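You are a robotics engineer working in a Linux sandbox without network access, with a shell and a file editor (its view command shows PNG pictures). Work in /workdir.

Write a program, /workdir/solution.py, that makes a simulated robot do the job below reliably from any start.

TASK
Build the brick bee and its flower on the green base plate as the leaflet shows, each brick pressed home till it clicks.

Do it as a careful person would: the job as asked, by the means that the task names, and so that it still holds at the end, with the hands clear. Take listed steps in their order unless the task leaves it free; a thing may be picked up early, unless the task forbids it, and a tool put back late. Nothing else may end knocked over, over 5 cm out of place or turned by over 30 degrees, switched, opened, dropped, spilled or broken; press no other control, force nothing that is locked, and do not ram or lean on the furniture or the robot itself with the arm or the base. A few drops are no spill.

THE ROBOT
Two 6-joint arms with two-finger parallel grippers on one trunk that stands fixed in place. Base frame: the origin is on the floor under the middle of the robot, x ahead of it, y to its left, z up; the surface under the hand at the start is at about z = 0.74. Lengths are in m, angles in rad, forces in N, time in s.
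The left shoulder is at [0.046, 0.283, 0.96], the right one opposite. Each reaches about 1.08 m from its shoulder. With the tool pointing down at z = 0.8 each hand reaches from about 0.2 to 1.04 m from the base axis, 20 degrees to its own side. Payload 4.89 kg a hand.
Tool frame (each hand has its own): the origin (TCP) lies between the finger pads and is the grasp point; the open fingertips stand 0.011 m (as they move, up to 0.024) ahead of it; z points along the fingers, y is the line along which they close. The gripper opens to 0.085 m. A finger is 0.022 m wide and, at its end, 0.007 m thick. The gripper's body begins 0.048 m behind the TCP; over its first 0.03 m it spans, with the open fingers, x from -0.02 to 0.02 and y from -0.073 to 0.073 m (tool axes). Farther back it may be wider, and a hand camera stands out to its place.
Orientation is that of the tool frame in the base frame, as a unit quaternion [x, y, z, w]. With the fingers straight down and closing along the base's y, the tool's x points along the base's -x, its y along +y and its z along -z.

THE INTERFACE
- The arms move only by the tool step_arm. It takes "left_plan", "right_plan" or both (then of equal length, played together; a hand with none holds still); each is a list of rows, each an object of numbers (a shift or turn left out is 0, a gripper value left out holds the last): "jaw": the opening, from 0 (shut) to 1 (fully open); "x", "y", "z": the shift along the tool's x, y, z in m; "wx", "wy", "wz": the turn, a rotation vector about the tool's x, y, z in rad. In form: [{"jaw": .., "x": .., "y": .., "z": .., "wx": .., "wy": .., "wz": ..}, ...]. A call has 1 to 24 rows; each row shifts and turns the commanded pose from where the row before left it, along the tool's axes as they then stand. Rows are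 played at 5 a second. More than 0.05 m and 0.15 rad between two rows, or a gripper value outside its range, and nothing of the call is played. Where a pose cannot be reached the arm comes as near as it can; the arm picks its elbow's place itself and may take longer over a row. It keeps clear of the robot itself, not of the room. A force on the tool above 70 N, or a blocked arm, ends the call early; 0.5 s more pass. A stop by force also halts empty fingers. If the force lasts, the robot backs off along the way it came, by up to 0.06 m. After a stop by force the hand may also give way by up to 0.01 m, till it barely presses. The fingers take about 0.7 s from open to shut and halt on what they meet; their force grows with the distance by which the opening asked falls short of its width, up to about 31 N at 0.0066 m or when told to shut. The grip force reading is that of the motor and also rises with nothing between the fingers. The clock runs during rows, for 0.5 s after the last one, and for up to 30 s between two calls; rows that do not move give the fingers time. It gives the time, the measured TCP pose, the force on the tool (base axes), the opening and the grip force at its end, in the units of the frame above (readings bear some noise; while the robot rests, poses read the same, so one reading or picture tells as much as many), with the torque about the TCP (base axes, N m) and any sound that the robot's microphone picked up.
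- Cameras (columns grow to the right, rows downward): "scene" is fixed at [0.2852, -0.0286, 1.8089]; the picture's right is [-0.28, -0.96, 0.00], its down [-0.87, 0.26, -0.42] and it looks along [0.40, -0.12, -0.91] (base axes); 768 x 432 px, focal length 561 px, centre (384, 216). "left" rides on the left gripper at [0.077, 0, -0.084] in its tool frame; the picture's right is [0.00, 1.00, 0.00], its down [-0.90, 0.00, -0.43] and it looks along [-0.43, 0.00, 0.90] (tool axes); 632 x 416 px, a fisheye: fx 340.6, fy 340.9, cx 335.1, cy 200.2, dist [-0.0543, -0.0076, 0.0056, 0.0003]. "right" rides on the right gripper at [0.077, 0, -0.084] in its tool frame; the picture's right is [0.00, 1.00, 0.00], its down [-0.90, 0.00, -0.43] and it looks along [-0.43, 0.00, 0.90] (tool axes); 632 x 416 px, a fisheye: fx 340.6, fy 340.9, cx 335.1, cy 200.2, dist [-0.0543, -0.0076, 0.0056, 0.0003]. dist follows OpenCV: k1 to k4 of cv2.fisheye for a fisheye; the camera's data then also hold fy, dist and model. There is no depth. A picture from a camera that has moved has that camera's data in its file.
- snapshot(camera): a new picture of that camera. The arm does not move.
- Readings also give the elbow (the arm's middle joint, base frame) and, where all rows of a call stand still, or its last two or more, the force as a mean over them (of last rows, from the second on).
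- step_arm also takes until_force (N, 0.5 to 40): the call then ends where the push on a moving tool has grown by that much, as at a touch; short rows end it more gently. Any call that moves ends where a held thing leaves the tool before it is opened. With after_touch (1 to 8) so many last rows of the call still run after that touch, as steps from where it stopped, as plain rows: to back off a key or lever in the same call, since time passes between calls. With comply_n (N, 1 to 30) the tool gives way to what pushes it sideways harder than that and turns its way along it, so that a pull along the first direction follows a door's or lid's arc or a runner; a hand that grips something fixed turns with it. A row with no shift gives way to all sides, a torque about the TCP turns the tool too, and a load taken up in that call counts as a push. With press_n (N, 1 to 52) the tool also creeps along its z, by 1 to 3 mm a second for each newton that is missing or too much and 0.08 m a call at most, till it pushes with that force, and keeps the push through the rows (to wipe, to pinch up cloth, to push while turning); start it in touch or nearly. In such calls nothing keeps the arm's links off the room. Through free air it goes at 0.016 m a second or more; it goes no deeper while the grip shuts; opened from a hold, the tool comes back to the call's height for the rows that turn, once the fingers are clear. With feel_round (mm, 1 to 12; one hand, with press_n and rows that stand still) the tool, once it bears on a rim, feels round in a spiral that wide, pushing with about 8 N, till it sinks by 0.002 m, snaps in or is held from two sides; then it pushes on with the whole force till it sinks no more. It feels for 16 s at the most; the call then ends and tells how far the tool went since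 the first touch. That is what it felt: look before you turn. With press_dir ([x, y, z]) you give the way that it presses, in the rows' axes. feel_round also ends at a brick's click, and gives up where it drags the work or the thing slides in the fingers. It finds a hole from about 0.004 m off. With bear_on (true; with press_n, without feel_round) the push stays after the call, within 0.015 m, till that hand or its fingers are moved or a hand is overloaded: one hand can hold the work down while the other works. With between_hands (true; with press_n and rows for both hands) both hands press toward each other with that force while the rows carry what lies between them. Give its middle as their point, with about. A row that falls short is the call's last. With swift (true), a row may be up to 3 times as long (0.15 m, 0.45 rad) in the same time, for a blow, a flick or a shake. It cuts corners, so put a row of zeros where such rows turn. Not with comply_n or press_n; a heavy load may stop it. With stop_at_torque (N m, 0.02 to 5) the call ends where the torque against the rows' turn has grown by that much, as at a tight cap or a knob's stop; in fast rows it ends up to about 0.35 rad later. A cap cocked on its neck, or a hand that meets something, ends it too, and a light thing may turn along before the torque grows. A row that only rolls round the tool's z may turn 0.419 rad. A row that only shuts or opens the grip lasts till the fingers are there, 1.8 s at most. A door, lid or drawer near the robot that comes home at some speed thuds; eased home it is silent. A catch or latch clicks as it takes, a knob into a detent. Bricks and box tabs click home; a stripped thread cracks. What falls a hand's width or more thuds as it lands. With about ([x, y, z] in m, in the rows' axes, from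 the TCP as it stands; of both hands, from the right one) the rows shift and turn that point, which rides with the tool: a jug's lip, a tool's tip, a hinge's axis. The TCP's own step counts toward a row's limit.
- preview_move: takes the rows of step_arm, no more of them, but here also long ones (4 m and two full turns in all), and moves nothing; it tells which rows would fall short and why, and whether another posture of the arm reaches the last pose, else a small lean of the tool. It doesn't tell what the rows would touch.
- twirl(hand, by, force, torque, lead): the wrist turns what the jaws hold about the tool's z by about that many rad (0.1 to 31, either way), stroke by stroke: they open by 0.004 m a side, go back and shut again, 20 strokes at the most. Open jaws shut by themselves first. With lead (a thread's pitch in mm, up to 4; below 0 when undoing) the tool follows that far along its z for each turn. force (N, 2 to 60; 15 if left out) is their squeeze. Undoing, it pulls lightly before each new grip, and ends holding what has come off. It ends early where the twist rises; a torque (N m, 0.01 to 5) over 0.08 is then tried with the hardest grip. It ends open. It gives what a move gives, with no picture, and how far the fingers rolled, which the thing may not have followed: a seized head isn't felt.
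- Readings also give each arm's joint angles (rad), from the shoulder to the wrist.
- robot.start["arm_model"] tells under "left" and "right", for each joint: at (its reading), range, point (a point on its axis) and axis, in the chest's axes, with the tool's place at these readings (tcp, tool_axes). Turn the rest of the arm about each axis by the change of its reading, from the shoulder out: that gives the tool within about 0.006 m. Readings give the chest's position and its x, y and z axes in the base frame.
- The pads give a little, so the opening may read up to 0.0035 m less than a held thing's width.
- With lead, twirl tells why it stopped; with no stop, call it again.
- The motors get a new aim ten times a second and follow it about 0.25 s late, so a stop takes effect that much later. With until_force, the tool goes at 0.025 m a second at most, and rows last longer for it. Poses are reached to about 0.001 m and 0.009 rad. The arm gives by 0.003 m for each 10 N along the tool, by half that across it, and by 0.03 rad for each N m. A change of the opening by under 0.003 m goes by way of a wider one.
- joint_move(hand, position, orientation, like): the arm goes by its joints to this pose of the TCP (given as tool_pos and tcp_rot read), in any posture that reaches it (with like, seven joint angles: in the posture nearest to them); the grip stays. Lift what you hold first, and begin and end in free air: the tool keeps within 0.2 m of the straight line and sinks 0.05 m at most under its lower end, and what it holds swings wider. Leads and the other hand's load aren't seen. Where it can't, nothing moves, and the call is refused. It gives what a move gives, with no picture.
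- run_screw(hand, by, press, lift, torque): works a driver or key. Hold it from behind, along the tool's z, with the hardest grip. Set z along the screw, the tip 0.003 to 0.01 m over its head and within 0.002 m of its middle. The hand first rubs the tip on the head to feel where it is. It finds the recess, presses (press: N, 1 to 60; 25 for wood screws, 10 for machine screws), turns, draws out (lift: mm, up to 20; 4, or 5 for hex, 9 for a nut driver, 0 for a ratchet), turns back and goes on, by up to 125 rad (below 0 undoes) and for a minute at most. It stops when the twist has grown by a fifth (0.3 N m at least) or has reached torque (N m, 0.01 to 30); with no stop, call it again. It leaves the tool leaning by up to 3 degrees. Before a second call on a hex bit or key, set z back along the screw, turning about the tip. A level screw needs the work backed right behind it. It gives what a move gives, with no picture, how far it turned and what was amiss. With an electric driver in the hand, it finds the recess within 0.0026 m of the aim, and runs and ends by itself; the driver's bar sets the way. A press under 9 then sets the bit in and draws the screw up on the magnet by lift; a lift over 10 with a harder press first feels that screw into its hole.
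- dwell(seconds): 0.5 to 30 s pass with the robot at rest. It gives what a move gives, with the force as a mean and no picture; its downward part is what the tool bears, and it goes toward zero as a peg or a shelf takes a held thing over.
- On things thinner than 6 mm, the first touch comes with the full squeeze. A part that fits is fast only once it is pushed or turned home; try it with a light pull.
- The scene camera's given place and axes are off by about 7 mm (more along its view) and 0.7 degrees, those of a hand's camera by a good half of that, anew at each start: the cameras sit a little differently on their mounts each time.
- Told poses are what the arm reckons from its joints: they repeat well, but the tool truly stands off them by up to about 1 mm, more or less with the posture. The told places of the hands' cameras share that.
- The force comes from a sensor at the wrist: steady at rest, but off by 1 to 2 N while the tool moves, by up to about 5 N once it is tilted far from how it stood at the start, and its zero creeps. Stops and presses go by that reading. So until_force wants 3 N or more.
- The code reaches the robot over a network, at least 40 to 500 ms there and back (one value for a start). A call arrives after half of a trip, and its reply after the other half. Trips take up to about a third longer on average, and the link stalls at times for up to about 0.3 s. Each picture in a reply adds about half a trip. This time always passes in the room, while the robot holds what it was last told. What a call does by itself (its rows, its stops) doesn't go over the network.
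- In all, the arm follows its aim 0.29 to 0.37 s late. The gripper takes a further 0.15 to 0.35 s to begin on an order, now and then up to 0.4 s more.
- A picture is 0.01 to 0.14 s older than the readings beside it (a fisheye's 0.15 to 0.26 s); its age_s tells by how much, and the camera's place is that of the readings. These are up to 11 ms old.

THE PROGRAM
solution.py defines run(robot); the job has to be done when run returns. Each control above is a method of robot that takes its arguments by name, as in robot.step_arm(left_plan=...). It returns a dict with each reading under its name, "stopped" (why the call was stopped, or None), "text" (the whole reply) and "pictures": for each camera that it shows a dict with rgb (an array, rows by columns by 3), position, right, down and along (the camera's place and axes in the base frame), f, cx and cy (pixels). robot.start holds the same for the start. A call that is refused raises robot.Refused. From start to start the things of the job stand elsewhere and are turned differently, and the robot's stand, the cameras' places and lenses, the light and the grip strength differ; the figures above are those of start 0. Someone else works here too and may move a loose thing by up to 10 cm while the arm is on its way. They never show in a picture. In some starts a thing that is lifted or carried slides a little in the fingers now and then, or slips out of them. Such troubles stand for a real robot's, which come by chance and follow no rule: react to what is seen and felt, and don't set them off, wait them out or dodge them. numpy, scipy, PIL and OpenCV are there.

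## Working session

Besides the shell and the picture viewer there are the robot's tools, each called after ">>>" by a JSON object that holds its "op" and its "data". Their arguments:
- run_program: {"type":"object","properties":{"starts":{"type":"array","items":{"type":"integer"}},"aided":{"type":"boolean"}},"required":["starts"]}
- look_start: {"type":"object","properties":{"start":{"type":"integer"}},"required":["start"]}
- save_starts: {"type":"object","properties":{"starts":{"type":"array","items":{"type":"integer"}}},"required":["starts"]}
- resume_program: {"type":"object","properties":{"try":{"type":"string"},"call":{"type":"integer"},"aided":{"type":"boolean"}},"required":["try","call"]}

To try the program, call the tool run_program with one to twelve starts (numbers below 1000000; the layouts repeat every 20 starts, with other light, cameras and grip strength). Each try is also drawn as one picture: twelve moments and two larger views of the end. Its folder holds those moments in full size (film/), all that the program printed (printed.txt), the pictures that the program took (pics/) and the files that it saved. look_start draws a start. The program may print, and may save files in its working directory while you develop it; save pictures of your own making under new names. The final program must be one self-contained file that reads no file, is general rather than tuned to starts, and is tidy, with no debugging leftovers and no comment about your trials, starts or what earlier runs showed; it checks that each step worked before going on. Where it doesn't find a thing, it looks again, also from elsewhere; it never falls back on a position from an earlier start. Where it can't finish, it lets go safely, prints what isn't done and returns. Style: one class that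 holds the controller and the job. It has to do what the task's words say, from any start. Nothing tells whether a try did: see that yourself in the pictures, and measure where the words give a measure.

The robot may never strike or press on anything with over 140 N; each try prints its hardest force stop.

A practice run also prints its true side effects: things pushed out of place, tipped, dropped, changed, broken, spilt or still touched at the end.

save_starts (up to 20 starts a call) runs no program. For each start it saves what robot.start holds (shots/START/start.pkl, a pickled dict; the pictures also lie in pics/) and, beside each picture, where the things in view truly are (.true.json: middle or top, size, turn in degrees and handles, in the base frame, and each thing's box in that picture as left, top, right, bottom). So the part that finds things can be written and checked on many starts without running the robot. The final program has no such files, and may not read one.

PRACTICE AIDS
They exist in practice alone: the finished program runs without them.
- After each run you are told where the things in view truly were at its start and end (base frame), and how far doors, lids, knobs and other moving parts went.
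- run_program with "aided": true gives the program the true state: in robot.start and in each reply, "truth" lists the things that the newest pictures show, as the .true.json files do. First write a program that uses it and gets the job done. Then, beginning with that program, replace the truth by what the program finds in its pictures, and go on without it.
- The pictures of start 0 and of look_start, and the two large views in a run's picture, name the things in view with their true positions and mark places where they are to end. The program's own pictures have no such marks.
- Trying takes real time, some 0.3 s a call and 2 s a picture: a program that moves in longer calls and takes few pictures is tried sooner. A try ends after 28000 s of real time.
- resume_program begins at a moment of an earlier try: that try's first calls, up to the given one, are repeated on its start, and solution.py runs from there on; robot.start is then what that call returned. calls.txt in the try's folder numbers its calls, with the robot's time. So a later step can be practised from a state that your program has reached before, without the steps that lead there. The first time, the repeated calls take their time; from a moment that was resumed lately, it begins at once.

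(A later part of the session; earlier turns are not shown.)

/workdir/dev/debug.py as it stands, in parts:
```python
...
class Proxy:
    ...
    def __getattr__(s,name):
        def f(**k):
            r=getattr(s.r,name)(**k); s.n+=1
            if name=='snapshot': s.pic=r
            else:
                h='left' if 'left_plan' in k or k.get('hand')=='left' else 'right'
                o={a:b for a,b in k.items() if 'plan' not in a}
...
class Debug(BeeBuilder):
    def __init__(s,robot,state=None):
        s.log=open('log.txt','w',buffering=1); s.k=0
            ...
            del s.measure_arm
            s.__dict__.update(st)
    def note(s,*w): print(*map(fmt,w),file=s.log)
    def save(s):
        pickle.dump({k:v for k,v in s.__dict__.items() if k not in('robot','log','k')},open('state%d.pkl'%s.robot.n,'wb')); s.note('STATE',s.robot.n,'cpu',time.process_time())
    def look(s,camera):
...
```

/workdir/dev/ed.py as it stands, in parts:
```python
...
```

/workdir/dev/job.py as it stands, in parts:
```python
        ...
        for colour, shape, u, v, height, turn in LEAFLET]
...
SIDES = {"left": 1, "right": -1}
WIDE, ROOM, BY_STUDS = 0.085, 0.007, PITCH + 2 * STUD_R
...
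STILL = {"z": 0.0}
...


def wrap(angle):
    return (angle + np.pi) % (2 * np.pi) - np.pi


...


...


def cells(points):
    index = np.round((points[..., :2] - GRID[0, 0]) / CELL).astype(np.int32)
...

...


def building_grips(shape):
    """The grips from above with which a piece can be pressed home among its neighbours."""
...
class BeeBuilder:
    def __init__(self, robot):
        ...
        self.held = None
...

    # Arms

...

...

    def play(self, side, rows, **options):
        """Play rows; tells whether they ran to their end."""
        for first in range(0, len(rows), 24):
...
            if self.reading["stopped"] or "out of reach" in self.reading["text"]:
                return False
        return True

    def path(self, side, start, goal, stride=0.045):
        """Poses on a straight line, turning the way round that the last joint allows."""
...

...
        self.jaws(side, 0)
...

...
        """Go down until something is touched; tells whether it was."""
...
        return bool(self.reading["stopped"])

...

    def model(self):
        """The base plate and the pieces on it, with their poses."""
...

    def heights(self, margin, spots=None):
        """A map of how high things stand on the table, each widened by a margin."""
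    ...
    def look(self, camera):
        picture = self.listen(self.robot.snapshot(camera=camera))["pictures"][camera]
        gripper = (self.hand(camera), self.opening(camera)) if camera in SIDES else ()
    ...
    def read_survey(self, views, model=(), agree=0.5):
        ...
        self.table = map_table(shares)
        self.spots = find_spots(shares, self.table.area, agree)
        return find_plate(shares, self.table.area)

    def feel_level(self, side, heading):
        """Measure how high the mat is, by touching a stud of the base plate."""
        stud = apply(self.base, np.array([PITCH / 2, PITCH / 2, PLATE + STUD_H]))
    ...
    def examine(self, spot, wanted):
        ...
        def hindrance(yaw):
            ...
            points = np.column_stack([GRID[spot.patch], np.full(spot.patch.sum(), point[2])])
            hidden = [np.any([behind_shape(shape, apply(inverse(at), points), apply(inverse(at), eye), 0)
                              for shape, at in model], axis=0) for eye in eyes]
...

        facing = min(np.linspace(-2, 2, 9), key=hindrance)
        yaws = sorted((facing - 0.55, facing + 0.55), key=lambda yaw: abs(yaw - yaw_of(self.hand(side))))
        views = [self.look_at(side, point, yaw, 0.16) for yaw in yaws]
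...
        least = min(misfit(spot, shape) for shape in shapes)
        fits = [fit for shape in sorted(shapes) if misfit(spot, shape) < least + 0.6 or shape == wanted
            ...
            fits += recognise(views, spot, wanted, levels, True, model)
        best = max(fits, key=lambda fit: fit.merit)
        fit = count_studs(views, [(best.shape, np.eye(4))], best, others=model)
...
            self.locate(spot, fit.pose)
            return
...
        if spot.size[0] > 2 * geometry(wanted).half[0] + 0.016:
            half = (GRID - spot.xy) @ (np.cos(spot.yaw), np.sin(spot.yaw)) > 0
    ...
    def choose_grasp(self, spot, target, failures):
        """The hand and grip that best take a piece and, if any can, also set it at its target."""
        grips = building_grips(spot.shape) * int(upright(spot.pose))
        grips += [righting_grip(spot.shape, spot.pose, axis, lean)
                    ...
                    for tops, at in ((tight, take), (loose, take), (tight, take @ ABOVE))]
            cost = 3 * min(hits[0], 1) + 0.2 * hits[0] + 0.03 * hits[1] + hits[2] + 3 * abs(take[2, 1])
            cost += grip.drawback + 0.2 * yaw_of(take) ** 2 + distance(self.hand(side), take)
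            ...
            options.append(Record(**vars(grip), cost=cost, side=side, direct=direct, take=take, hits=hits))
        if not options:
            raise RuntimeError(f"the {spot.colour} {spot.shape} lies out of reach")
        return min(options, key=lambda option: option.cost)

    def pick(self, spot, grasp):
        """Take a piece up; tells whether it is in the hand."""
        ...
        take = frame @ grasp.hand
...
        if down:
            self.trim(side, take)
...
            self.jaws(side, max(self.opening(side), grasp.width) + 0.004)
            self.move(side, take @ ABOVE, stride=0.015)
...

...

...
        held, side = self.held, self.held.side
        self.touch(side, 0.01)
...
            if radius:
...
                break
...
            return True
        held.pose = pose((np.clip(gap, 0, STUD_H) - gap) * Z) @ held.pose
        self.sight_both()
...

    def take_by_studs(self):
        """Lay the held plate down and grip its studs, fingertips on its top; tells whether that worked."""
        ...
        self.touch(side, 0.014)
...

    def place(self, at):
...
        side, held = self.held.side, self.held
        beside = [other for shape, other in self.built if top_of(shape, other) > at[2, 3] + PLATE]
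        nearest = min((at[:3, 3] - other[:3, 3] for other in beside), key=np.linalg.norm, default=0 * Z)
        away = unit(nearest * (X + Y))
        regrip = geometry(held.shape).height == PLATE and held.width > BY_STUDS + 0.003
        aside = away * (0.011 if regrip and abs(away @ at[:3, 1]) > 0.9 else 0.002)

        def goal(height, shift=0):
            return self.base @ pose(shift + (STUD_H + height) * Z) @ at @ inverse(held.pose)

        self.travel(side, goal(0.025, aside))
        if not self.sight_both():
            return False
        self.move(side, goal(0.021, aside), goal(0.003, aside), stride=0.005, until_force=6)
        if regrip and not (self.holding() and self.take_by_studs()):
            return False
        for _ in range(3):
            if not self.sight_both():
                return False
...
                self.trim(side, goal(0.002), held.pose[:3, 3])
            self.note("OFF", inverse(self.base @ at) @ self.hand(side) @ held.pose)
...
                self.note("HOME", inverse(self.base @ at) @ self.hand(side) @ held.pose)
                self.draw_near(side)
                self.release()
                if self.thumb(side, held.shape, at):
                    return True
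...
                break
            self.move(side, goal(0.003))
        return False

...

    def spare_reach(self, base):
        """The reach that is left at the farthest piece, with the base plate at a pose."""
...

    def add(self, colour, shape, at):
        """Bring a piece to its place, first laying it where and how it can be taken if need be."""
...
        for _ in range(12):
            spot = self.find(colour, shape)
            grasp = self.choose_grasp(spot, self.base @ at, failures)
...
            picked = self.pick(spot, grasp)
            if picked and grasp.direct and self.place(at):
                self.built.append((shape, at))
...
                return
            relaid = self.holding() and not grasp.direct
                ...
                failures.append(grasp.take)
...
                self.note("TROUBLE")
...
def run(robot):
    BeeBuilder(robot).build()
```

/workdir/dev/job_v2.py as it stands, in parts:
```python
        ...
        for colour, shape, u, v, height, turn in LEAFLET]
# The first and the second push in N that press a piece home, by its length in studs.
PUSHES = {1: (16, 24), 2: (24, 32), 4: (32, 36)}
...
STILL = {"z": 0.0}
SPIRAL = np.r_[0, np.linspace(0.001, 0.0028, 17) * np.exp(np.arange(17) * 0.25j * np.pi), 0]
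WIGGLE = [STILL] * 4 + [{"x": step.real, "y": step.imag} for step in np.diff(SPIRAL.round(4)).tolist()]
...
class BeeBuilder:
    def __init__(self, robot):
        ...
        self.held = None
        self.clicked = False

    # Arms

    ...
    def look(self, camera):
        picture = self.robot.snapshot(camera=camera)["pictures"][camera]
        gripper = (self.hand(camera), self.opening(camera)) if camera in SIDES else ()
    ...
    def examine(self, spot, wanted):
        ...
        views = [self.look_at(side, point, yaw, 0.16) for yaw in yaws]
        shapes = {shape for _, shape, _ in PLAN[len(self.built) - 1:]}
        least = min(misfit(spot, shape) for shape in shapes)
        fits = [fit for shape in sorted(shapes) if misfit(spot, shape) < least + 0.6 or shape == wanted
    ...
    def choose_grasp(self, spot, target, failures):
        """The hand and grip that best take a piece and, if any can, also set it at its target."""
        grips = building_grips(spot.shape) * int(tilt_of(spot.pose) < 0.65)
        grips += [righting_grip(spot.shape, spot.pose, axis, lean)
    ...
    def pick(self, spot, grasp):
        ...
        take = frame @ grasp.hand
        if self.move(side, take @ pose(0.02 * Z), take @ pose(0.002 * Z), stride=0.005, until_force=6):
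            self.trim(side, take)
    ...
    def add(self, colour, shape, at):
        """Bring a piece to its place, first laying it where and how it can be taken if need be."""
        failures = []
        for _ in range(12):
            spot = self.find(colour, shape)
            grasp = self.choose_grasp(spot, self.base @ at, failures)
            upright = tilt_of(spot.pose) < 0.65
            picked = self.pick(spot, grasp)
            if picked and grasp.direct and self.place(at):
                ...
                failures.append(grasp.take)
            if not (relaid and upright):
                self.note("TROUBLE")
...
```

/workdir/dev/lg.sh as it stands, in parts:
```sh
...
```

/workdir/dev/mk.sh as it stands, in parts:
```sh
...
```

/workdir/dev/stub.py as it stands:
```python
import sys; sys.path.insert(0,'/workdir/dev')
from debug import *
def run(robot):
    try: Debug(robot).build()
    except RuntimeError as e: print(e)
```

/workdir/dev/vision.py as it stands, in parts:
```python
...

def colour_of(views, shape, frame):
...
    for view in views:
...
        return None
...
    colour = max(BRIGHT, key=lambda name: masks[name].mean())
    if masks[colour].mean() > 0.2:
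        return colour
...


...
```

```bash
cd /workdir/dev; cp job.py job_v2.py; cp vision.py vision_v2.py; cat > e1.py <<'E'
from ed import *
V.between('def colour_of(','def recognise(','''def colour_of(views, shape, frame):
    """The brick colour that the views show within a shape's outline, if any."""
    inside, around = [], []
    for view in views:
        rgb, mask = cv2.blur(view.rgb, (3, 3)), silhouette(view, apply(frame, geometry(shape).points))
        inside.append(rgb[cv2.erode(mask, np.ones((5, 5))) * view.clear > 0])
        around.append(rgb[(cv2.dilate(mask, np.ones((41, 41))) - mask) * view.clear > 0])
    inside, around = np.vstack(inside), np.vstack(around)
    if not len(inside) or not len(around):
        return None
    masks = hues(inside)
    colour = max(BRIGHT, key=lambda name: masks[name].mean())
    if masks[colour].mean() > 0.2:
        return colour
    contrast = np.median(inside.mean(1)) / (np.median(around.mean(1)) + 1)
    return "black" if contrast < 0.72 else "white" if contrast > 1.15 else None


''')
J.between('''        best = max(fits, key=lambda fit: fit.merit)
        fit = count_studs(views, [(best.shape''','''        if spot.size[0] > 2 * geometry(wanted)''','''        best = max(fits, key=lambda fit: fit.merit)
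        fit = count_studs(views, [(best.shape, np.eye(4))], best, others=model)
        kind = colour_of(views, best.shape, fit.pose), best.shape
        self.note("examine", spot.colour, spot.size * 1e3, "->", *kind, fit.quality, fit.merit, fit.pose, "tilt %.0f" % np.degrees(tilt_of(fit.pose)))
        if kind in kinds and fit.quality > (0.36 if upright(fit.pose) else 0.48):
            spot.colour, spot.shape = kind
            self.locate(spot, fit.pose)
            return
        self.note("WARN junk")
''')
J.rep('''        shapes = {shape for _, shape, _ in PLAN[len(self.built) - 1:]}
''','''        kinds = {step[:2] for step in PLAN[len(self.built) - 1:]}
        shapes = {shape for _, shape in kinds}
''')
J.rep('''def cells(points):''','''def upright(frame):
    return tilt_of(frame) < 0.65


def cells(points):''')
J.rep('int(tilt_of(spot.pose) < 0.65)','int(upright(spot.pose))')
J.rep('''            upright = tilt_of(spot.pose) < 0.65
''','''            stood = upright(spot.pose)
''')
J.rep('(relaid and upright)','(relaid and stood)')
J.between('# The first and the second push','SIDES =','''# The pushes in N on a piece, by its length in studs: in the grip, and then with the fingertips.
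PUSHES = {1: (14, 24), 2: (22, 38), 4: (28, 44)}
''')
J.between('SPIRAL =','\n\n\ndef wrap','''SUNK = 0.0025''')
J.rep('''def upright(frame):''','''def circle(radius):
    """Rows that lead once round a circle and back to its middle."""
    way = np.r_[0, radius * np.exp(np.arange(9) * 0.25j * np.pi), 0].round(4)
    return [{"x": step.real, "y": step.imag} for step in np.diff(way).tolist()]


def upright(frame):''')
J.rep('''        self.clicked = False

    # Arms''','''        self.clicks_due = 0
        self.tare = 0.0

    # Arms''')
J.between('    def play(','    def path(','''    def listen(self, reply):
        """Count the pieces that a reply heard click home or pop loose."""
        heard = str(reply.get("heard"))
        self.clicks_due = max(0, self.clicks_due + heard.count("pop") - heard.count("click"))
        return reply

    def play(self, side, rows, **options):
        """Play rows; tells whether they ran to their end."""
        for first in range(0, len(rows), 24):
            plan = {side + "_plan": rows[first:first + 24]}
            self.reading = self.listen(self.robot.step_arm(**plan, **options))
            if self.reading["stopped"] or "out of reach" in self.reading["text"]:
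                return False
        return True

''')
J.rep('self.robot.snapshot(camera=camera)["pictures"]','self.listen(self.robot.snapshot(camera=camera))["pictures"]')
J.between('    def touch(','    def model(','''    def touch(self, side, depth):
        """Go down until something is touched; tells whether it was."""
        self.tare = np.clip(self.reading[side + "_contact_force"][2], -2, 2)
        self.shift(side, -depth * Z, stride=0.002, rest=0, until_force=3)
        return bool(self.reading["stopped"])

    def press(self, side, force, rows=(STILL,) * 4):
        """Push down with a force, and keep it up through the rows."""
        down = (-self.hand(side)[2, :3] * FLIP).round(4).tolist()
        force = float(np.clip(self.tare + force, 1, 52))
        self.play(side, [STILL] * 4 + list(rows), press_n=force, press_dir=down)

''')
J.between('    def seat(','    def take_by_studs(','''    def off_place(self, at):
        """The way from the held piece's place in the model to where it is."""
        return (inverse(self.base @ at) @ self.hand(self.held.side) @ self.held.pose)[:3, 3]

    def seat(self, at):
        """Push the held piece onto its studs, feeling round for them if need be; tells whether it sank."""
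        held, side = self.held, self.held.side
        self.touch(side, 0.01)
        for radius in (0, 0.0012, 0.0022):
            if radius:
                self.press(side, 5, circle(radius))
            self.press(side, pushes(held.shape)[0])
            if self.off_place(at)[2] < SUNK:
                break
        self.press(side, 2)
        gap = self.off_place(at)[2]
        if gap < SUNK and not self.clicks_due:
            return True
        held.pose = pose((np.clip(gap, 0, STUD_H) - gap) * Z) @ held.pose
        self.sight_both()
        self.note("NO CLICK", gap, self.held and self.off_place(at) * 1e3)
        return self.holding() and np.abs(self.off_place(at)).max() < SUNK

''')
J.rep('''def building_grips(''','''def pushes(shape):
    return PUSHES[min(SHAPES[shape][0], 4)]


def building_grips(''')
J.between('    def place(','    def spare_reach(','''    def place(self, at):
        """Set the held piece on its studs and press it home; tells whether it is."""
        side, held = self.held.side, self.held
        beside = [other for shape, other in self.built if top_of(shape, other) > at[2, 3] + PLATE]
        nearest = min((at[:3, 3] - other[:3, 3] for other in beside), key=np.linalg.norm, default=0 * Z)
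        away = unit(nearest * (X + Y))
        regrip = geometry(held.shape).height == PLATE and held.width > BY_STUDS + 0.003
        aside = away * (0.011 if regrip and abs(away @ at[:3, 1]) > 0.9 else 0.002)

        def goal(height, shift=0):
            return self.base @ pose(shift + (STUD_H + height) * Z) @ at @ inverse(held.pose)

        self.travel(side, goal(0.025, aside))
        if not self.sight_both():
            return False
        self.move(side, goal(0.021, aside), goal(0.003, aside), stride=0.005, until_force=6)
        if regrip and not (self.holding() and self.take_by_studs()):
            return False
        for _ in range(3):
            if not self.sight_both():
                return False
            if np.abs(self.off_place(at)).max() > SUNK:
                self.trim(side, goal(0.002), held.pose[:3, 3])
            self.note("OFF", inverse(self.base @ at) @ self.hand(side) @ held.pose)
            if self.seat(at):
                self.note("HOME", inverse(self.base @ at) @ self.hand(side) @ held.pose)
                self.draw_near(side)
                self.release()
                if self.thumb(side, held.shape, at):
                    return True
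                self.locate(held.spot, self.base @ at)
            if not self.held:
                break
            self.move(side, goal(0.003))
        return False

    def thumb_pose(self, side, shape, at):
        """The hand's pose with its shut fingertips on the studs of a piece that is home."""
        tips = self.base @ at @ pose((geometry(shape).height + STUD_H + tip_reach(0)) * Z)
        return min((tips, tips @ pose(turn=np.pi * Z)),
                   key=lambda frame: abs(self.roll(side, frame) - self.roll(side, self.hand(side))))

    def thumb(self, side, shape, at):
        """Press a piece that sits on its studs with the shut fingertips; tells whether it is home."""
        home, force = self.thumb_pose(side, shape, at), pushes(shape)[1]
        self.jaws(side, 0)
        for force in (force, force + 8):
            self.move(side, pose(0.008 * Z) @ home, stride=0.01)
            self.touch(side, 0.012)
            self.press(side, force)
            gap = self.hand(side)[2, 3] - home[2, 3]
            self.note("THUMB", gap * 1e3, self.clicks_due, "WARN" * bool(self.clicks_due or abs(gap) > 0.002))
            self.shift(side, (0.012 + GIVE * force) * Z, stride=0.01)
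            if gap < SUNK and not self.clicks_due:
                break
        return abs(gap + 0.0007) < SUNK

    def secure(self, side):
        """Press the pieces that lie open from above, for as long as a click is missing."""
        for shape, at in self.built[-2:0:-1]:
            home = self.thumb_pose(side, shape, at)
            clear = self.clearances(self.heights(0.001), home, 0).min() > -0.003
            if self.clicks_due and clear and self.reaches(side, home):
                self.note("WARN secure", shape)
                self.travel(side, pose(0.012 * Z) @ home)
                self.thumb(side, shape, at)

''')
J.rep('SUNK = 0.0025','''# A piece this near its place has sunk onto the studs. The arm gives so far for each N.
SUNK, GIVE = 0.0025, 0.00045''')
J.rep('''        failures = []
        for _ in range(12):''','''        failures, self.clicks_due = [], 1
        for _ in range(12):''')
J.rep('''                self.built.append((shape, at))
''','''                self.built.append((shape, at))
                self.secure(grasp.side)
''')
J.rep('''    def touch(self, side, depth):''','''    def grip(self, side, width):
        """Shut the fingers; tells whether they hold something of that width."""
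        self.jaws(side, 0)
        if self.opening(side) > width + 0.001:
            self.play(side, [STILL] * 4)
        return abs(self.opening(side) - width) < 0.0023

    def touch(self, side, depth):''')
J.rep('''        self.jaws(side, 0)
        return abs(self.opening(side) - BY_STUDS) < 0.002''','''        return self.grip(side, BY_STUDS)''')
J.between('''        if self.move(side, take @ pose(0.02 * Z)''','''            self.jaws(side, max(self.opening''','''        down = self.move(side, take @ pose(0.02 * Z), take @ pose(0.002 * Z), stride=0.005, until_force=6)
        if down:
            self.trim(side, take)
        if not (down and self.grip(side, grasp.width)):
            self.note("WARN not gripped", down, self.opening(side), grasp.width, inverse(self.hand(side)) @ frame)
''')
E
python3 e1.py && ./mk.sh && python3 -c "import bee"; ./st.sh 017_start32 17 | sed -n 1,22p
```

```text
===== 17 yellow 2x2 plate
#491 r n11 [0.5362, 0.2756, 0.7972] F [-0.8, 0.3, 0.9] o 0.0287   
[s139] pick right True [0, 0, 0] tilt 0 2.5 q 0.6851 moved <-1.21 -0.21 -0.14 | -0.1 0.2 -0.2>
#493 r n9 [0.5363, 0.2757, 0.7716] F [-0.8, 0.8, 0.9] o 0.0287 {'until_force': 6}  
#494 r n3 [0.5357, 0.2772, 0.77] F [-0.7, 0.6, 2.7] o 0.0287   
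#495 r n3 [0.5362, 0.2762, 0.77] F [-0.6, 0.6, 3.4] o 0.0287   
#496 r n1 [0.5362, 0.2761, 0.7701] F [-0.4, 0.4, 4.0] o 0.0287   
gripped 0.0287 0.0254 <0.05 0.25 -30.56 | -0.0 -0.1 180.0>
#497 r n1 [0.5361, 0.2762, 0.7691] F [-0.4, 0.8, 1.3] o 0.0329   
#498 r n4 [0.5361, 0.276, 0.7955] F [-0.5, 0.6, 0.6] o 0.0329   
TROUBLE
#499 r n24 [0.4218, -0.5991, 1.0219] F [-0.7, 0.8, 1.0] o 0.0329   
#500 l n1 [0.4187, 0.5998, 1.0213] F [-0.5, 0.0, -0.2] o 0.0287   
#501 l n7 [0.4596, 0.419, 1.0204] F [-1.1, 0.3, 0.4] o 0.0851   
[s140] #503 l n9 [0.459, 0.1396, 1.0201] F [-0.7, 0.7, -0.1] o 0.0851   
[s141] #505 l n7 [0.6407, 0.1399, 1.0188] F [-0.6, 0.9, -0.5] o 0.0851   
[s142] #507 l n6 [0.8191, 0.1398, 1.0195] F [-1.1, 0.5, -0.1] o 0.0851   
[s143] #509 l n9 [0.8208, 0.4201, 1.021] F [-1.2, 0.9, 0.6] o 0.0851   
[s144] #511 l n7 [0.6395, 0.4202, 1.0196] F [-0.7, 0.7, 0.9] o 0.0851   
[s145] #513 l n9 [0.4196, 0.5997, 1.0204] F [-0.5, 0.6, 0.4] o 0.0851   
#514 r n1 [0.4216, -0.5993, 1.0219] F [-0.1, 0.5, 0.9] o 0.0329   
#515 r n7 [0.4603, -0.4201, 1.0195] F [-0.5, -0.1, 0.8] o 0.0851   
```

```bash
cd /workdir/dev; cat > e2.py <<'E'
from ed import *
J.between('    def thumb_pose(','    def spare_reach(','''    def thumb_pose(self, shape, at, yaw):
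        """The hand's pose with its shut fingertips on the studs of a piece that is home."""
        return pose(apply(self.base @ at, (geometry(shape).height + STUD_H + tip_reach(0)) * Z), yaw * Z)

    def thumb(self, side, shape, at):
        """Press a piece of the model with the shut fingertips; gives its height over where it belongs."""
        home, least = self.thumb_pose(shape, at, yaw_of(self.hand(side))), pushes(shape)[1]
        self.jaws(side, 0)
        for force in (least, least + 8):
            self.move(side, pose(0.007 * Z) @ home, stride=0.01)
            touched = self.touch(side, 0.014)
            if touched:
                self.press(side, force)
            gap = self.hand(side)[2, 3] - home[2, 3]
            self.note("THUMB", gap * 1e3, self.clicks_due, "WARN" * bool(self.clicks_due or abs(gap) > 0.002))
            self.shift(side, (0.012 + GIVE * force * touched) * Z, stride=0.01)
            if gap < SUNK and not self.clicks_due:
                break
        return gap

    def secure(self, every):
        """Press the pieces that lie open from above: every one, or till no click is missing."""
        if not self.find_base([self.base]):
            self.resurvey()
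        for piece in self.built[:0:-1]:
            tops = self.heights(0.002)
            homes = [self.thumb_pose(*piece, yaw_of(self.base) + k * np.pi / 2) for k in range(4)]
            ways = [(side, home) for side, home in product(SIDES, homes)
                    if self.reaches(side, home) and self.clearances(tops, home, 0).min() > -0.003]
            if ways and (every or self.clicks_due):
                side, home = min(ways, key=lambda way: 10 * distance(self.hand(way[0]), way[1]) + abs(self.roll(*way)))
                self.note("secure", piece[0], "WARN" * (not every))
                self.use(side)
                self.travel(side, pose(0.012 * Z) @ home, 0.004)
                if self.thumb(side, *piece) < -2 * SUNK:
                    self.built = [other for other in self.built if other is not piece]

''')
J.rep('''                if self.thumb(side, held.shape, at):''','''                if -2 * SUNK < self.thumb(side, held.shape, at) < SUNK:''')
J.between('    def add(','def run(robot)','''    def missing(self):
        """The steps of the leaflet that are still to be done."""
        return [step for step in PLAN if not any(at is step[2] for _, at in self.built)]

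    def add(self, colour, shape, at):
        """Bring a piece to its place, first laying it where and how it can be taken if need be."""
        failures, self.clicks_due = [], 1
        for _ in range(12):
            spot = self.find(colour, shape)
            grasp = self.choose_grasp(spot, self.base @ at, failures)
            if grasp is None:
                self.note("WARN no grasp")
                spot.colour = spot.shape = None
                continue
            stood = upright(spot.pose)
            picked = self.pick(spot, grasp)
            if picked and grasp.direct and self.place(at):
                self.built.append((shape, at))
                return
            relaid = self.holding() and not grasp.direct
            if self.held:
                self.set_down()
            if not picked:
                failures.append(grasp.take)
            if not (relaid and stood):
                self.note("TROUBLE")
                spot.shape = None
                self.save()
                self.resurvey()
        raise RuntimeError(f"the {colour} {shape} does not go on")

    def build(self):
        """Add the pieces in the leaflet's order, and feel at the end that all of them are home."""
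        for _ in range(len(PLAN) + 4):
            self.note("=====", len(self.built), *self.missing()[0][:2])
            self.save()
            self.add(*self.missing()[0])
            if self.clicks_due or not self.missing():
                self.secure(every=not self.missing())
            if not self.missing():
                return

    def stand_back(self):
        """Put down whatever is held, and take both hands away."""
        if self.held:
            self.touch(self.held.side, self.hand(self.held.side)[2, 3] - TABLE)
            self.release()
        for side in SIDES:
            self.park(side)

    def run(self):
        for stage in ((self.prepare, self.build), (self.stand_back,)):
            try:
                for step in stage:
                    step()
            except (RuntimeError, ValueError, cv2.error, self.robot.Refused) as trouble:
                print("Stopped:", trouble)
                self.note(traceback.format_exc())
        for colour, shape, _ in self.missing():
            print(f"Not done: a {colour} {shape} is not on the model.")
        if not self.missing():
            print("The bee and its flower are built.")


''')
J.rep('BeeBuilder(robot).build()','BeeBuilder(robot).run()')
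J.rep('traceback.format_exc()','__import__("traceback").format_exc()')
J.rep('for step in PLAN[len(self.built) - 1:]}','for step in self.missing()}')
J.between('''        if not options:
            raise RuntimeError(f"the {spot.colour}''','    def pick(','''        return min(options, key=lambda option: option.cost, default=None)

''')
J.rep('''            cost = 3 * min(hits[0], 1)''','''            if hits[2] > 20:
                continue
            cost = 3 * min(hits[0], 1)''')
J.rep('''        self.spots = find_spots(shares, self.table.area, agree)
''','''        self.spots = find_spots(shares, self.table.area, agree)
        for spot in self.spots:
            if not any(self.reaches(side, pose((*spot.xy, TABLE + 0.03)), -0.02) for side in SIDES):
                spot.colour = None
''')
E
python3 e2.py && ./mk.sh
python3 - <<'E'
import sys; sys.path.insert(0,'/workdir/dev')
t=open('/workdir/dev/debug.py').read()
t=t.replace("if name=='snapshot': s.pic=r","if name=='snapshot':\n                s.pic=r\n                if r.get('heard'): print('WARN snapshot heard',r['heard'],file=s.log)")
t=t.replace("            s.__dict__.update(st)\n","            s.__dict__.update(st); s.prepare=s.resurvey if survey else (lambda: None)\n            s.built=s.built[:1]+[(sh,next(p[2] for p in PLAN if np.allclose(p[2],at))) for sh,at in s.built[1:]]\n")
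t=t.replace("state=None):","state=None,survey=False):").replace("('robot','log','k')","('robot','log','k','prepare')")
open('/workdir/dev/debug.py','w').write(t)
open('/workdir/dev/stub.py','w').write("import sys; sys.path.insert(0,'/workdir/dev')\nfrom debug import *\ndef run(robot):\n    Debug(robot).run()\n")
from off import *
import glob,re
for s in (37,43,44):
    n=max(int(re.search(r'state(\d+)',f)[1]) for f in glob.glob(rundir((17,s))+'/state*'))
    b=Off((17,s),n); b.built=b.built[:1]+[(p[1],p[2]) for p in PLAN]; b.spots=[]
    tops=b.heights(0.002)
    for piece in b.built[:0:-1]:
        homes=[b.thumb_pose(*piece,yaw_of(b.base)+k*np.pi/2) for k in range(4)]
        c=np.array([b.clearances(tops,h,0).min() for h in homes])*1e3
        if c.max()>-15: print(s,piece[0],piece[1][:3,3]*1e3,c)
E
cp /workdir/dev/stub.py /workdir/solution.py
```

```text
37 1x1 round brick [24.  -8.  89.6] [-1. -1. -1. -1.]
37 1x1 round brick [24.   8.  89.6] [-1. -1. -1. -1.]
37 2x2 plate [ 0.   0.  76.8] [ -7.4 -17.6  -7.4 -17.6]
37 2x2 plate [-32.    0.   76.8] [-1. -1. -1. -1.]
37 2x6 plate [ 0.   0.  70.4] [-13.8 -24.  -13.8 -24. ]
37 2x6 plate [-32.    0.   70.4] [-7.4 -7.4 -7.4 -7.4]
37 2x2 brick [-32.    0.   51.2] [-13.8 -13.8 -13.8 -13.8]
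37 sloped brick [-64.    0.   51.2] [-13.8  -4.8 -13.8  -4.8]
37 round brick [ 64.  -32.   25.6] [-10.8 -24.  -10.8 -24. ]
43 1x1 round brick [24.  -8.  89.6] [-1. -1. -1. -1.]
43 1x1 round brick [24.   8.  89.6] [-1. -1. -1. -1.]
43 2x2 plate [ 0.   0.  76.8] [ -7.4 -17.6  -7.4 -17.6]
43 2x2 plate [-32.    0.   76.8] [-1. -1. -1. -1.]
43 2x6 plate [ 0.   0.  70.4] [-13.8 -24.  -13.8 -24. ]
43 2x6 plate [-32.    0.   70.4] [-7.4 -7.4 -7.4 -7.4]
43 2x2 brick [-32.    0.   51.2] [-13.8 -13.8 -13.8 -13.8]
43 sloped brick [-64.    0.   51.2] [-13.8  -4.8 -13.8  -4.8]
43 round brick [ 64.  -32.   25.6] [-10.8 -24.  -10.8 -24. ]
44 1x1 round brick [24.  -8.  89.6] [-1. -1. -1. -1.]
44 1x1 round brick [24.   8.  89.6] [-1. -1. -1. -1.]
44 2x2 plate [ 0.   0.  76.8] [ -7.4 -17.6  -7.4 -17.6]
44 2x2 plate [-32.    0.   76.8] [-1. -1. -1. -1.]
44 2x6 plate [ 0.   0.  70.4] [-13.8 -24.  -13.8 -24. ]
44 2x6 plate [-32.    0.   70.4] [-7.4 -7.4 -7.4 -7.4]
44 2x2 brick [-32.    0.   51.2] [-13.8 -13.8 -13.8 -13.8]
44 sloped brick [-64.    0.   51.2] [-13.8  -4.8 -13.8  -4.8]
44 round brick [ 64.  -32.   25.6] [-10.8 -24.  -10.8 -24. ]
```

```bash
cd /workdir/dev; cat > e3.py <<'E'
from ed import *
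J.rep('''    def heights(self, margin''','''    def hidden(self, points, eye):
        """Which points the model hides from the eye."""
        return np.any([behind_shape(shape, apply(inverse(at), points), apply(inverse(at), eye), 0.001)
                       for shape, at in self.model()], axis=0)

    def heights(self, margin''')
J.between('''            hidden = [np.any([behind_shape''','''        facing = min(''','''            hidden = np.mean([self.hidden(points, eye) for eye in eyes])
            return hidden + 0.05 * abs(yaw) + (abs(self.roll(side, pose(point, yaw * Z))) > 2.25)

''')
J.rep('''            tops = self.heights(0.002)
            homes =''','''            homes =''')
J.rep('''for side, home in product(SIDES, homes)
                    if self.reaches(side, home) and self.clearances(tops, home, 0).min() > -0.003]''','''for side, home in product(SIDES, homes) if self.reaches(side, home)
                    and not self.hidden(apply(home, underside(0) + 0.003 * Z), apply(home, 10 * Z)).any()]''')
E
python3 e3.py && ./mk.sh
python3 - <<'E'
import sys; sys.path.insert(0,'/workdir/dev')
from off import *
import glob,re
for s in (37,):
    n=max(int(re.search(r'state(\d+)',f)[1]) for f in glob.glob(rundir((17,s))+'/state*'))
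    b=Off((17,s),n); b.built=b.built[:1]+[(p[1],p[2]) for p in PLAN]; b.spots=[]
    full=b.built
    for piece in b.built[:0:-1]:
        homes=[b.thumb_pose(*piece,yaw_of(b.base)+k*np.pi/2) for k in range(4)]
        c=[int(b.hidden(apply(h, underside(0) + 0.003 * Z), apply(h, 10 * Z)).sum()) for h in homes]
        if min(c)<20: print(s,piece[0],piece[1][:3,3]*1e3,c)
    for k in range(1,21):
        b.built=full[:k+1]; piece=full[k]
        homes=[b.thumb_pose(*piece,yaw_of(b.base@piece[1])+j*np.pi) for j in range(2)]
        print(k,[int(b.hidden(apply(h, underside(0) + 0.003 * Z), apply(h, 10 * Z)).sum()) for h in homes],end=' ')
E
```

```text
37 1x1 round brick [24.  -8.  89.6] [0, 0, 0, 0]
37 1x1 round brick [24.   8.  89.6] [0, 0, 0, 0]
37 2x2 plate [ 0.   0.  76.8] [0, 6, 0, 6]
37 2x2 plate [-32.    0.   76.8] [0, 0, 0, 0]
37 sloped brick [-64.    0.   51.2] [0, 0, 0, 0]
37 round brick [ 64.  -32.   25.6] [0, 2, 0, 2]
1 [0, 0] 2 [0, 0] 3 [0, 0] 4 [0, 0] 5 [0, 0] 6 [0, 0] 7 [0, 0] 8 [0, 0] 9 [0, 0] 10 [0, 0] 11 [0, 0] 12 [0, 0] 13 [0, 0] 14 [0, 0] 15 [0, 0] 16 [0, 0] 17 [0, 0] 18 [0, 0] 19 [0, 0] 20 [0, 0] 
```

>>> {"op": "run_program", "data": {"starts": [56,59,61,67]}}

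```text
start 56: the program ran to its end; ended at 2309 s after 1207 calls; force stops 0; side effects: none; picture: runs/018_start56/film.png
truly, at the start (base frame, m): green base plate middle [0.629, -0.111, 0.754], turned -89.0 degrees; black two-by-four brick middle [0.654, -0.479, 0.761], turned 131.0 degrees; black two-by-four brick middle [0.758, 0.099, 0.761], turned 7.0 degrees; light green round brick middle [0.437, -0.124, 0.752], turned 153.0 degrees; pink round brick middle [0.544, -0.228, 0.761], turned -74.0 degrees; black two-by-eight building plate middle [0.726, 0.217, 0.754], turned 118.0 degrees; yellow two-by-two brick middle [0.722, -0.133, 0.761], turned 125.0 degrees; black two-by-two brick middle [0.492, -0.484, 0.761], turned -171.0 degrees; yellow two-by-two brick middle [0.529, 0.234, 0.761], turned -71.0 degrees; brown two-by-two brick middle [0.767, -0.216, 0.761], turned -164.0 degrees; yellow two-by-two sloped brick middle [0.576, -0.508, 0.761], turned 39.0 degrees; black two-by-two brick middle [0.478, 0.144, 0.761], turned -43.0 degrees; yellow two-by-two brick middle [0.544, -0.1, 0.761], turned -86.0 degrees; brown two-by-two brick middle [0.688, 0.376, 0.752], turned -133.0 degrees; white two-by-six building plate middle [0.703, -0.373, 0.754], turned 139.0 degrees; white two-by-six building plate middle [0.54, 0.317, 0.753], turned -96.0 degrees
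truly, at the end (base frame, m): green base plate middle [0.631, -0.109, 0.754], turned -90.0 degrees; black two-by-four brick middle [0.631, -0.061, 0.767], turned -180.0 degrees; black two-by-four brick middle [0.631, -0.125, 0.767], turned 0.0 degrees; light green round brick middle [0.599, -0.173, 0.767], turned 90.0 degrees; pink round brick middle [0.599, -0.173, 0.786], turned -90.0 degrees; black two-by-eight building plate middle [0.631, -0.093, 0.78], turned 90.0 degrees; yellow two-by-two brick middle [0.631, -0.109, 0.793], turned 0.0 degrees; black two-by-two brick middle [0.631, -0.077, 0.793], turned 90.0 degrees; yellow two-by-two brick middle [0.631, -0.109, 0.812], turned -90.0 degrees; brown two-by-two brick middle [0.631, -0.141, 0.812], turned 90.0 degrees; yellow two-by-two sloped brick middle [0.631, -0.045, 0.812], turned 90.0 degrees; yellow two-by-two brick middle [0.631, -0.045, 0.793], turned -90.0 degrees; brown two-by-two brick middle [0.631, -0.141, 0.793], turned 90.0 degrees; white two-by-six building plate middle [0.631, -0.077, 0.825], turned -180.0 degrees; white two-by-six building plate middle [0.631, -0.109, 0.825], turned 180.0 degrees; black two-by-two building plate middle [0.631, -0.077, 0.831], turned -90.0 degrees
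The bee and its flower are built.

start 59: the program ran to its end; ended at 1391 s after 750 calls; force stops 0; side effects: none; picture: runs/018_start59/film.png
truly, at the start (base frame, m): green base plate middle [0.729, -0.061, 0.754], turned -89.0 degrees; black two-by-four brick middle [0.669, -0.477, 0.761], turned -36.0 degrees; black two-by-four brick middle [0.579, 0.125, 0.761], turned 172.0 degrees; light green round brick middle [0.539, -0.336, 0.752], turned -91.0 degrees; pink round brick middle [0.811, -0.344, 0.761], turned 179.0 degrees; black two-by-eight building plate middle [0.814, 0.072, 0.754], turned 177.0 degrees; yellow two-by-two brick middle [0.853, -0.067, 0.761], turned -1.0 degrees; black two-by-two brick middle [0.832, -0.271, 0.761], turned 48.0 degrees; yellow two-by-two brick middle [0.84, 0.297, 0.761], turned 174.0 degrees; brown two-by-two brick middle [0.602, 0.022, 0.761], turned -174.0 degrees; yellow two-by-two sloped brick middle [0.758, -0.268, 0.761], turned -10.0 degrees; black two-by-two brick middle [0.742, 0.448, 0.752], turned -155.0 degrees; yellow two-by-two brick middle [0.807, 0.127, 0.761], turned 156.0 degrees; brown two-by-two brick middle [0.727, 0.354, 0.761], turned 80.0 degrees; white two-by-six building plate middle [0.625, -0.118, 0.754], turned -56.0 degrees; white two-by-six building plate middle [0.659, 0.26, 0.754], turned -88.0 degrees
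truly, at the end (base frame, m): green base plate middle [0.728, -0.052, 0.754], turned -89.0 degrees; black two-by-four brick middle [0.728, -0.068, 0.767], turned 1.0 degrees; black two-by-four brick middle [0.727, -0.004, 0.767], turned -179.0 degrees; light green round brick middle [0.698, -0.117, 0.767], turned -179.0 degrees; pink round brick middle [0.698, -0.117, 0.786], turned 91.0 degrees; black two-by-eight building plate middle [0.728, -0.036, 0.78], turned 91.0 degrees; yellow two-by-two brick middle [0.726, 0.012, 0.793], turned -89.0 degrees; black two-by-two brick middle [0.727, -0.02, 0.793], turned 1.0 degrees; yellow two-by-two brick middle [0.728, -0.052, 0.793], turned 91.0 degrees; brown two-by-two brick middle [0.729, -0.084, 0.793], turned 91.0 degrees; yellow two-by-two sloped brick middle [0.726, 0.012, 0.812], turned 92.0 degrees; yellow two-by-two brick middle [0.728, -0.052, 0.812], turned 92.0 degrees; brown two-by-two brick middle [0.729, -0.084, 0.812], turned 1.0 degrees; white two-by-six building plate middle [0.728, -0.052, 0.825], turned 2.0 degrees; white two-by-six building plate middle [0.727, -0.02, 0.825], turned 1.0 degrees; black two-by-two building plate middle [0.727, -0.02, 0.831], turned -89.0 degrees
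The bee and its flower are built.

start 61: the program ran to its end; ended at 1612 s after 848 calls; force stops 0; side effects: none; picture: runs/018_start61/film.png
truly, at the start (base frame, m): green base plate middle [0.851, 0.139, 0.754], turned -16.0 degrees; black two-by-four brick middle [0.868, -0.284, 0.761], turned 116.0 degrees; black two-by-four brick middle [0.683, 0.206, 0.761], turned -135.0 degrees; light green round brick middle [0.588, -0.267, 0.752], turned -164.0 degrees; pink round brick middle [0.89, -0.056, 0.761], turned -91.0 degrees; black two-by-eight building plate middle [0.805, 0.348, 0.754], turned -17.0 degrees; yellow two-by-two brick middle [0.784, -0.242, 0.761], turned 32.0 degrees; black two-by-two brick middle [0.697, -0.346, 0.761], turned -172.0 degrees; yellow two-by-two brick middle [0.593, 0.134, 0.757], turned -140.0 degrees; brown two-by-two brick middle [0.679, 0.031, 0.761], turned -71.0 degrees; yellow two-by-two sloped brick middle [0.667, -0.297, 0.761], turned 178.0 degrees; black two-by-two brick middle [0.795, 0.458, 0.761], turned 42.0 degrees; yellow two-by-two brick middle [0.724, 0.469, 0.758], turned -88.0 degrees; brown two-by-two brick middle [0.764, 0.249, 0.761], turned 133.0 degrees; white two-by-six building plate middle [0.65, -0.128, 0.754], turned -172.0 degrees; white two-by-six building plate middle [0.627, 0.454, 0.754], turned 179.0 degrees
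truly, at the end (base frame, m): green base plate middle [0.846, 0.137, 0.754], turned -17.0 degrees; black two-by-four brick middle [0.8, 0.151, 0.767], turned -107.0 degrees; black two-by-four brick middle [0.861, 0.132, 0.767], turned -107.0 degrees; light green round brick middle [0.898, 0.087, 0.767], turned 163.0 degrees; pink round brick middle [0.898, 0.087, 0.786], turned -107.0 degrees; black two-by-eight building plate middle [0.831, 0.141, 0.78], turned -17.0 degrees; yellow two-by-two brick middle [0.785, 0.155, 0.793], turned -17.0 degrees; black two-by-two brick middle [0.816, 0.146, 0.812], turned 163.0 degrees; yellow two-by-two brick middle [0.846, 0.136, 0.812], turned 163.0 degrees; brown two-by-two brick middle [0.876, 0.127, 0.793], turned -107.0 degrees; yellow two-by-two sloped brick middle [0.785, 0.155, 0.812], turned 163.0 degrees; black two-by-two brick middle [0.815, 0.146, 0.793], turned -17.0 degrees; yellow two-by-two brick middle [0.846, 0.137, 0.793], turned -17.0 degrees; brown two-by-two brick middle [0.877, 0.127, 0.812], turned 73.0 degrees; white two-by-six building plate middle [0.816, 0.146, 0.825], turned -107.0 degrees; white two-by-six building plate middle [0.846, 0.136, 0.825], turned -107.0 degrees
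The bee and its flower are built.

start 67: the program ran to its end; ended at 2501 s after 1138 calls; force stops 0; side effects: none; picture: runs/018_start67/film.png
truly, at the start (base frame, m): green base plate middle [0.733, 0.005, 0.754], turned 114.0 degrees; black two-by-four brick middle [0.568, -0.172, 0.761], turned -176.0 degrees; black two-by-four brick middle [0.616, 0.038, 0.761], turned 95.0 degrees; light green round brick middle [0.714, -0.542, 0.752], turned 136.0 degrees; pink round brick middle [0.587, -0.284, 0.761], turned 119.0 degrees; black two-by-eight building plate middle [0.89, 0.275, 0.753], turned -122.0 degrees; yellow two-by-two brick middle [0.851, -0.231, 0.761], turned 76.0 degrees; black two-by-two brick middle [0.646, -0.138, 0.761], turned -83.0 degrees; yellow two-by-two brick middle [0.619, 0.376, 0.756], turned -96.0 degrees; brown two-by-two brick middle [0.537, -0.342, 0.756], turned 71.0 degrees; yellow two-by-two sloped brick middle [0.645, -0.208, 0.761], turned -62.0 degrees; black two-by-two brick middle [0.674, 0.239, 0.761], turned 116.0 degrees; yellow two-by-two brick middle [0.849, 0.057, 0.761], turned 33.0 degrees; brown two-by-two brick middle [0.611, -0.032, 0.761], turned 17.0 degrees; white two-by-six building plate middle [0.628, -0.42, 0.754], turned 83.0 degrees; white two-by-six building plate middle [0.703, 0.312, 0.754], turned -11.0 degrees
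truly, at the end (base frame, m): green base plate middle [0.711, 0.036, 0.754], turned 118.0 degrees; black two-by-four brick middle [0.733, -0.006, 0.767], turned -152.0 degrees; black two-by-four brick middle [0.703, 0.051, 0.767], turned -152.0 degrees; light green round brick middle [0.709, 0.108, 0.767], turned 118.0 degrees; pink round brick middle [0.709, 0.108, 0.786], turned 28.0 degrees; black two-by-eight building plate middle [0.718, 0.022, 0.78], turned 118.0 degrees; yellow two-by-two brick middle [0.74, -0.02, 0.793], turned 28.0 degrees; black two-by-two brick middle [0.726, 0.008, 0.793], turned -152.0 degrees; yellow two-by-two brick middle [0.619, 0.376, 0.756], turned -95.0 degrees; brown two-by-two brick middle [0.538, -0.342, 0.756], turned 71.0 degrees; yellow two-by-two sloped brick middle [0.646, -0.208, 0.761], turned -62.0 degrees; black two-by-two brick middle [0.726, 0.008, 0.812], turned 28.0 degrees; yellow two-by-two brick middle [0.85, 0.057, 0.761], turned 33.0 degrees; brown two-by-two brick middle [0.612, -0.032, 0.761], turned 17.0 degrees; white two-by-six building plate middle [0.628, -0.42, 0.754], turned 83.0 degrees; white two-by-six building plate middle [0.704, 0.312, 0.754], turned -11.0 degrees
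Stopped: the black 2x2 brick does not go on
Not done: a black 2x2 brick is not on the model.
Not done: a yellow 2x2 brick is not on the model.
Not done: a brown 2x2 brick is not on the model.
Not done: a yellow sloped brick is not on the model.
Not done: a black 2x2 brick is not on the model.
Not done: a yellow 2x2 brick is not on the model.
Not done: a brown 2x2 brick is not on the model.
Not done: a white 2x6 plate is not on the model.
Not done: a white 2x6 plate is not on the model.
Not done: a black 2x2 plate is not on the model.
Not done: a yellow 2x2 plate is not on the model.
Not done: a brown sloped brick is not on the model.
Not done: a black 1x1 round brick is not on the model.
Not done: a black 1x1 round brick is not on the model.
```

```bash
cd /workdir; dev/lg.sh 018 | cut -c1-130 | awk '{n++} n<130'
```

```text
--- 018_start56 20 The bee and its flower are built.
1: WARN junk
2: TROUBLE
4: SLIPPED <544.00 -227.30 815.30 | -0.1 -0.7 15.1>
4: TROUBLE
7: held q 0.1744 <-2.58 -0.46 -0.16 | 0.0 -0.0 -0.0> free 0.3202 <-0.88 0.18 -3.81 | 1.1 0.6 0.1> SLID
9: NO CLICK -0.0005906 [1.05 0.03 -0.33]
9: THUMB -2.106 0 WARN
10: held q 0.394 <-0.30 -0.28 0.02 | 0.0 0.0 0.3> free 0.498 <-0.74 -0.25 -2.40 | 0.0 4.9 0.0> SLID
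10: NO CLICK 0.0002945 [-0.07 -0.06 -2.00]
11: NO CLICK -0.0005373 [0.53 0.62 0.08]
15: held q 0.4993 <1.23 0.43 0.35 | -0.0 -0.3 -0.4> free 0.6246 <1.31 0.42 0.25 | -0.4 -2.1 -0.5> SLID
16: NO CLICK 0.002216 [-0.59 -0.28 2.15]
16: THUMB 2.383 1 WARN
16: THUMB 1.883 1 WARN
16: secure 2x2 plate WARN
16: THUMB 2.109 1 WARN
16: THUMB 2.209 1 WARN
16: secure 2x6 plate WARN
16: THUMB -1.291 1 WARN
16: THUMB -1.591 1 WARN
16: secure 2x2 brick WARN
16: THUMB -1.491 1 WARN
16: THUMB -1.491 1 WARN
16: secure sloped brick WARN
16: THUMB -2.291 1 WARN
16: THUMB -2.391 1 WARN
16: secure round brick WARN
16: THUMB -1.691 1 WARN
16: THUMB -1.691 1 WARN
17: SLIPPED <557.40 102.90 854.40 | 0.3 0.1 -63.4>
17: TROUBLE
17: TROUBLE
17: TROUBLE
17: TROUBLE
17: TROUBLE
17: TROUBLE
17: TROUBLE
17: TROUBLE
--- 018_start59 20 The bee and its flower are built.
7: NO CLICK 0.0002177 [0.19 0.11 0.53]
8: NO CLICK -0.0002012 [0.69 0.25 -0.05]
9: NO CLICK -0.0009974 [0.42 0.00 -0.29]
10: NO CLICK 0.001279 [0.84 -0.12 0.89]
11: NO CLICK -0.0007251 [0.16 0.19 0.17]
15: WARN junk
15: WARN not found 0.5
16: WARN junk
16: held q 0.4678 <0.99 -0.05 0.14 | 0.0 -0.1 0.1> free 0.5365 <1.26 0.03 0.45 | 0.3 -3.3 0.2> SLID
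16: NO CLICK -0.00027 [0.68 0.33 -0.16]
20: NO CLICK 0.002588 [0.17 -0.19 2.55]
20: NO CLICK 0.002509 [-0.27 -0.25 2.81]
--- 018_start61 20 The bee and its flower are built.
2: NO CLICK 0.002353 [-0.29 -0.26 2.84]
7: NO CLICK -0.0007488 [1.03 0.16 -0.03]
9: NO CLICK 0.0003776 [0.60 0.14 -0.12]
10: THUMB -1.431 1 WARN
10: THUMB -1.331 1 WARN
10: secure sloped brick WARN
10: THUMB -1.09 1 WARN
10: THUMB -1.29 1 WARN
10: secure 2x2 brick WARN
10: THUMB -0.7895 1 WARN
10: THUMB -0.8895 1 WARN
10: secure 2x2 brick WARN
10: THUMB -0.7895 1 WARN
10: THUMB -0.5895 1 WARN
10: secure 2x2 brick WARN
10: THUMB -0.7895 1 WARN
10: THUMB -0.5895 1 WARN
10: secure round brick WARN
10: THUMB -0.9895 1 WARN
10: THUMB -0.9895 1 WARN
13: NO CLICK -0.001043 [1.08 0.26 -0.25]
14: held q 0.7148 <0.29 -0.39 0.22 | -0.1 -0.4 0.0> free 0.7428 <0.62 -0.64 -0.17 | -1.6 -1.2 -0.2> SLID
16: THUMB -2.336 0 WARN
18: THUMB -2.085 0 WARN
--- 018_start67 7 Not done: a black 1x1 round brick is not on the model.
2: TROUBLE
2: held q 0.7227 <-0.58 0.08 0.36 | -0.0 0.3 0.5> free 0.7751 <-0.74 0.01 0.54 | -0.3 1.3 0.5> SLID
2: NO CLICK -0.002027 [-0.80 -0.00 -0.04]
5: WARN junk
5: WARN junk
5: WARN junk
5: WARN junk
5: WARN junk
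5: WARN junk
5: WARN junk
5: WARN not found 0.5
7: held q 0.4484 <-1.29 0.11 0.24 | -0.0 0.0 0.2> free 0.5339 <-0.84 0.16 1.77 | 0.1 1.7 0.0> SLID
7: NO CLICK 0.0008325 [-0.37 0.19 2.61]
7: NO CLICK 0.001355 [0.12 0.21 1.58]
7: THUMB 3.546 1 WARN
7: THUMB 3.246 1 WARN
7: TROUBLE
7: THUMB -20.78 0 WARN
7: TROUBLE
7: WARN junk
7: WARN junk
7: WARN junk
7: WARN junk
7: WARN junk
7: WARN junk
7: WARN junk
7: WARN junk
7: WARN junk
7: WARN junk
7: WARN junk
7: WARN not found 0.5
7: WARN junk
7: TROUBLE
7: WARN junk
7: TROUBLE
7: WARN junk
7: WARN junk
7: WARN junk
7: WARN junk
7: WARN junk
7: WARN not found 0.5
7: WARN junk
7: WARN junk
7: WARN junk
7: TROUBLE
7: WARN junk
7: TROUBLE
7: WARN junk
7: TROUBLE
7: WARN junk
7: TROUBLE
```

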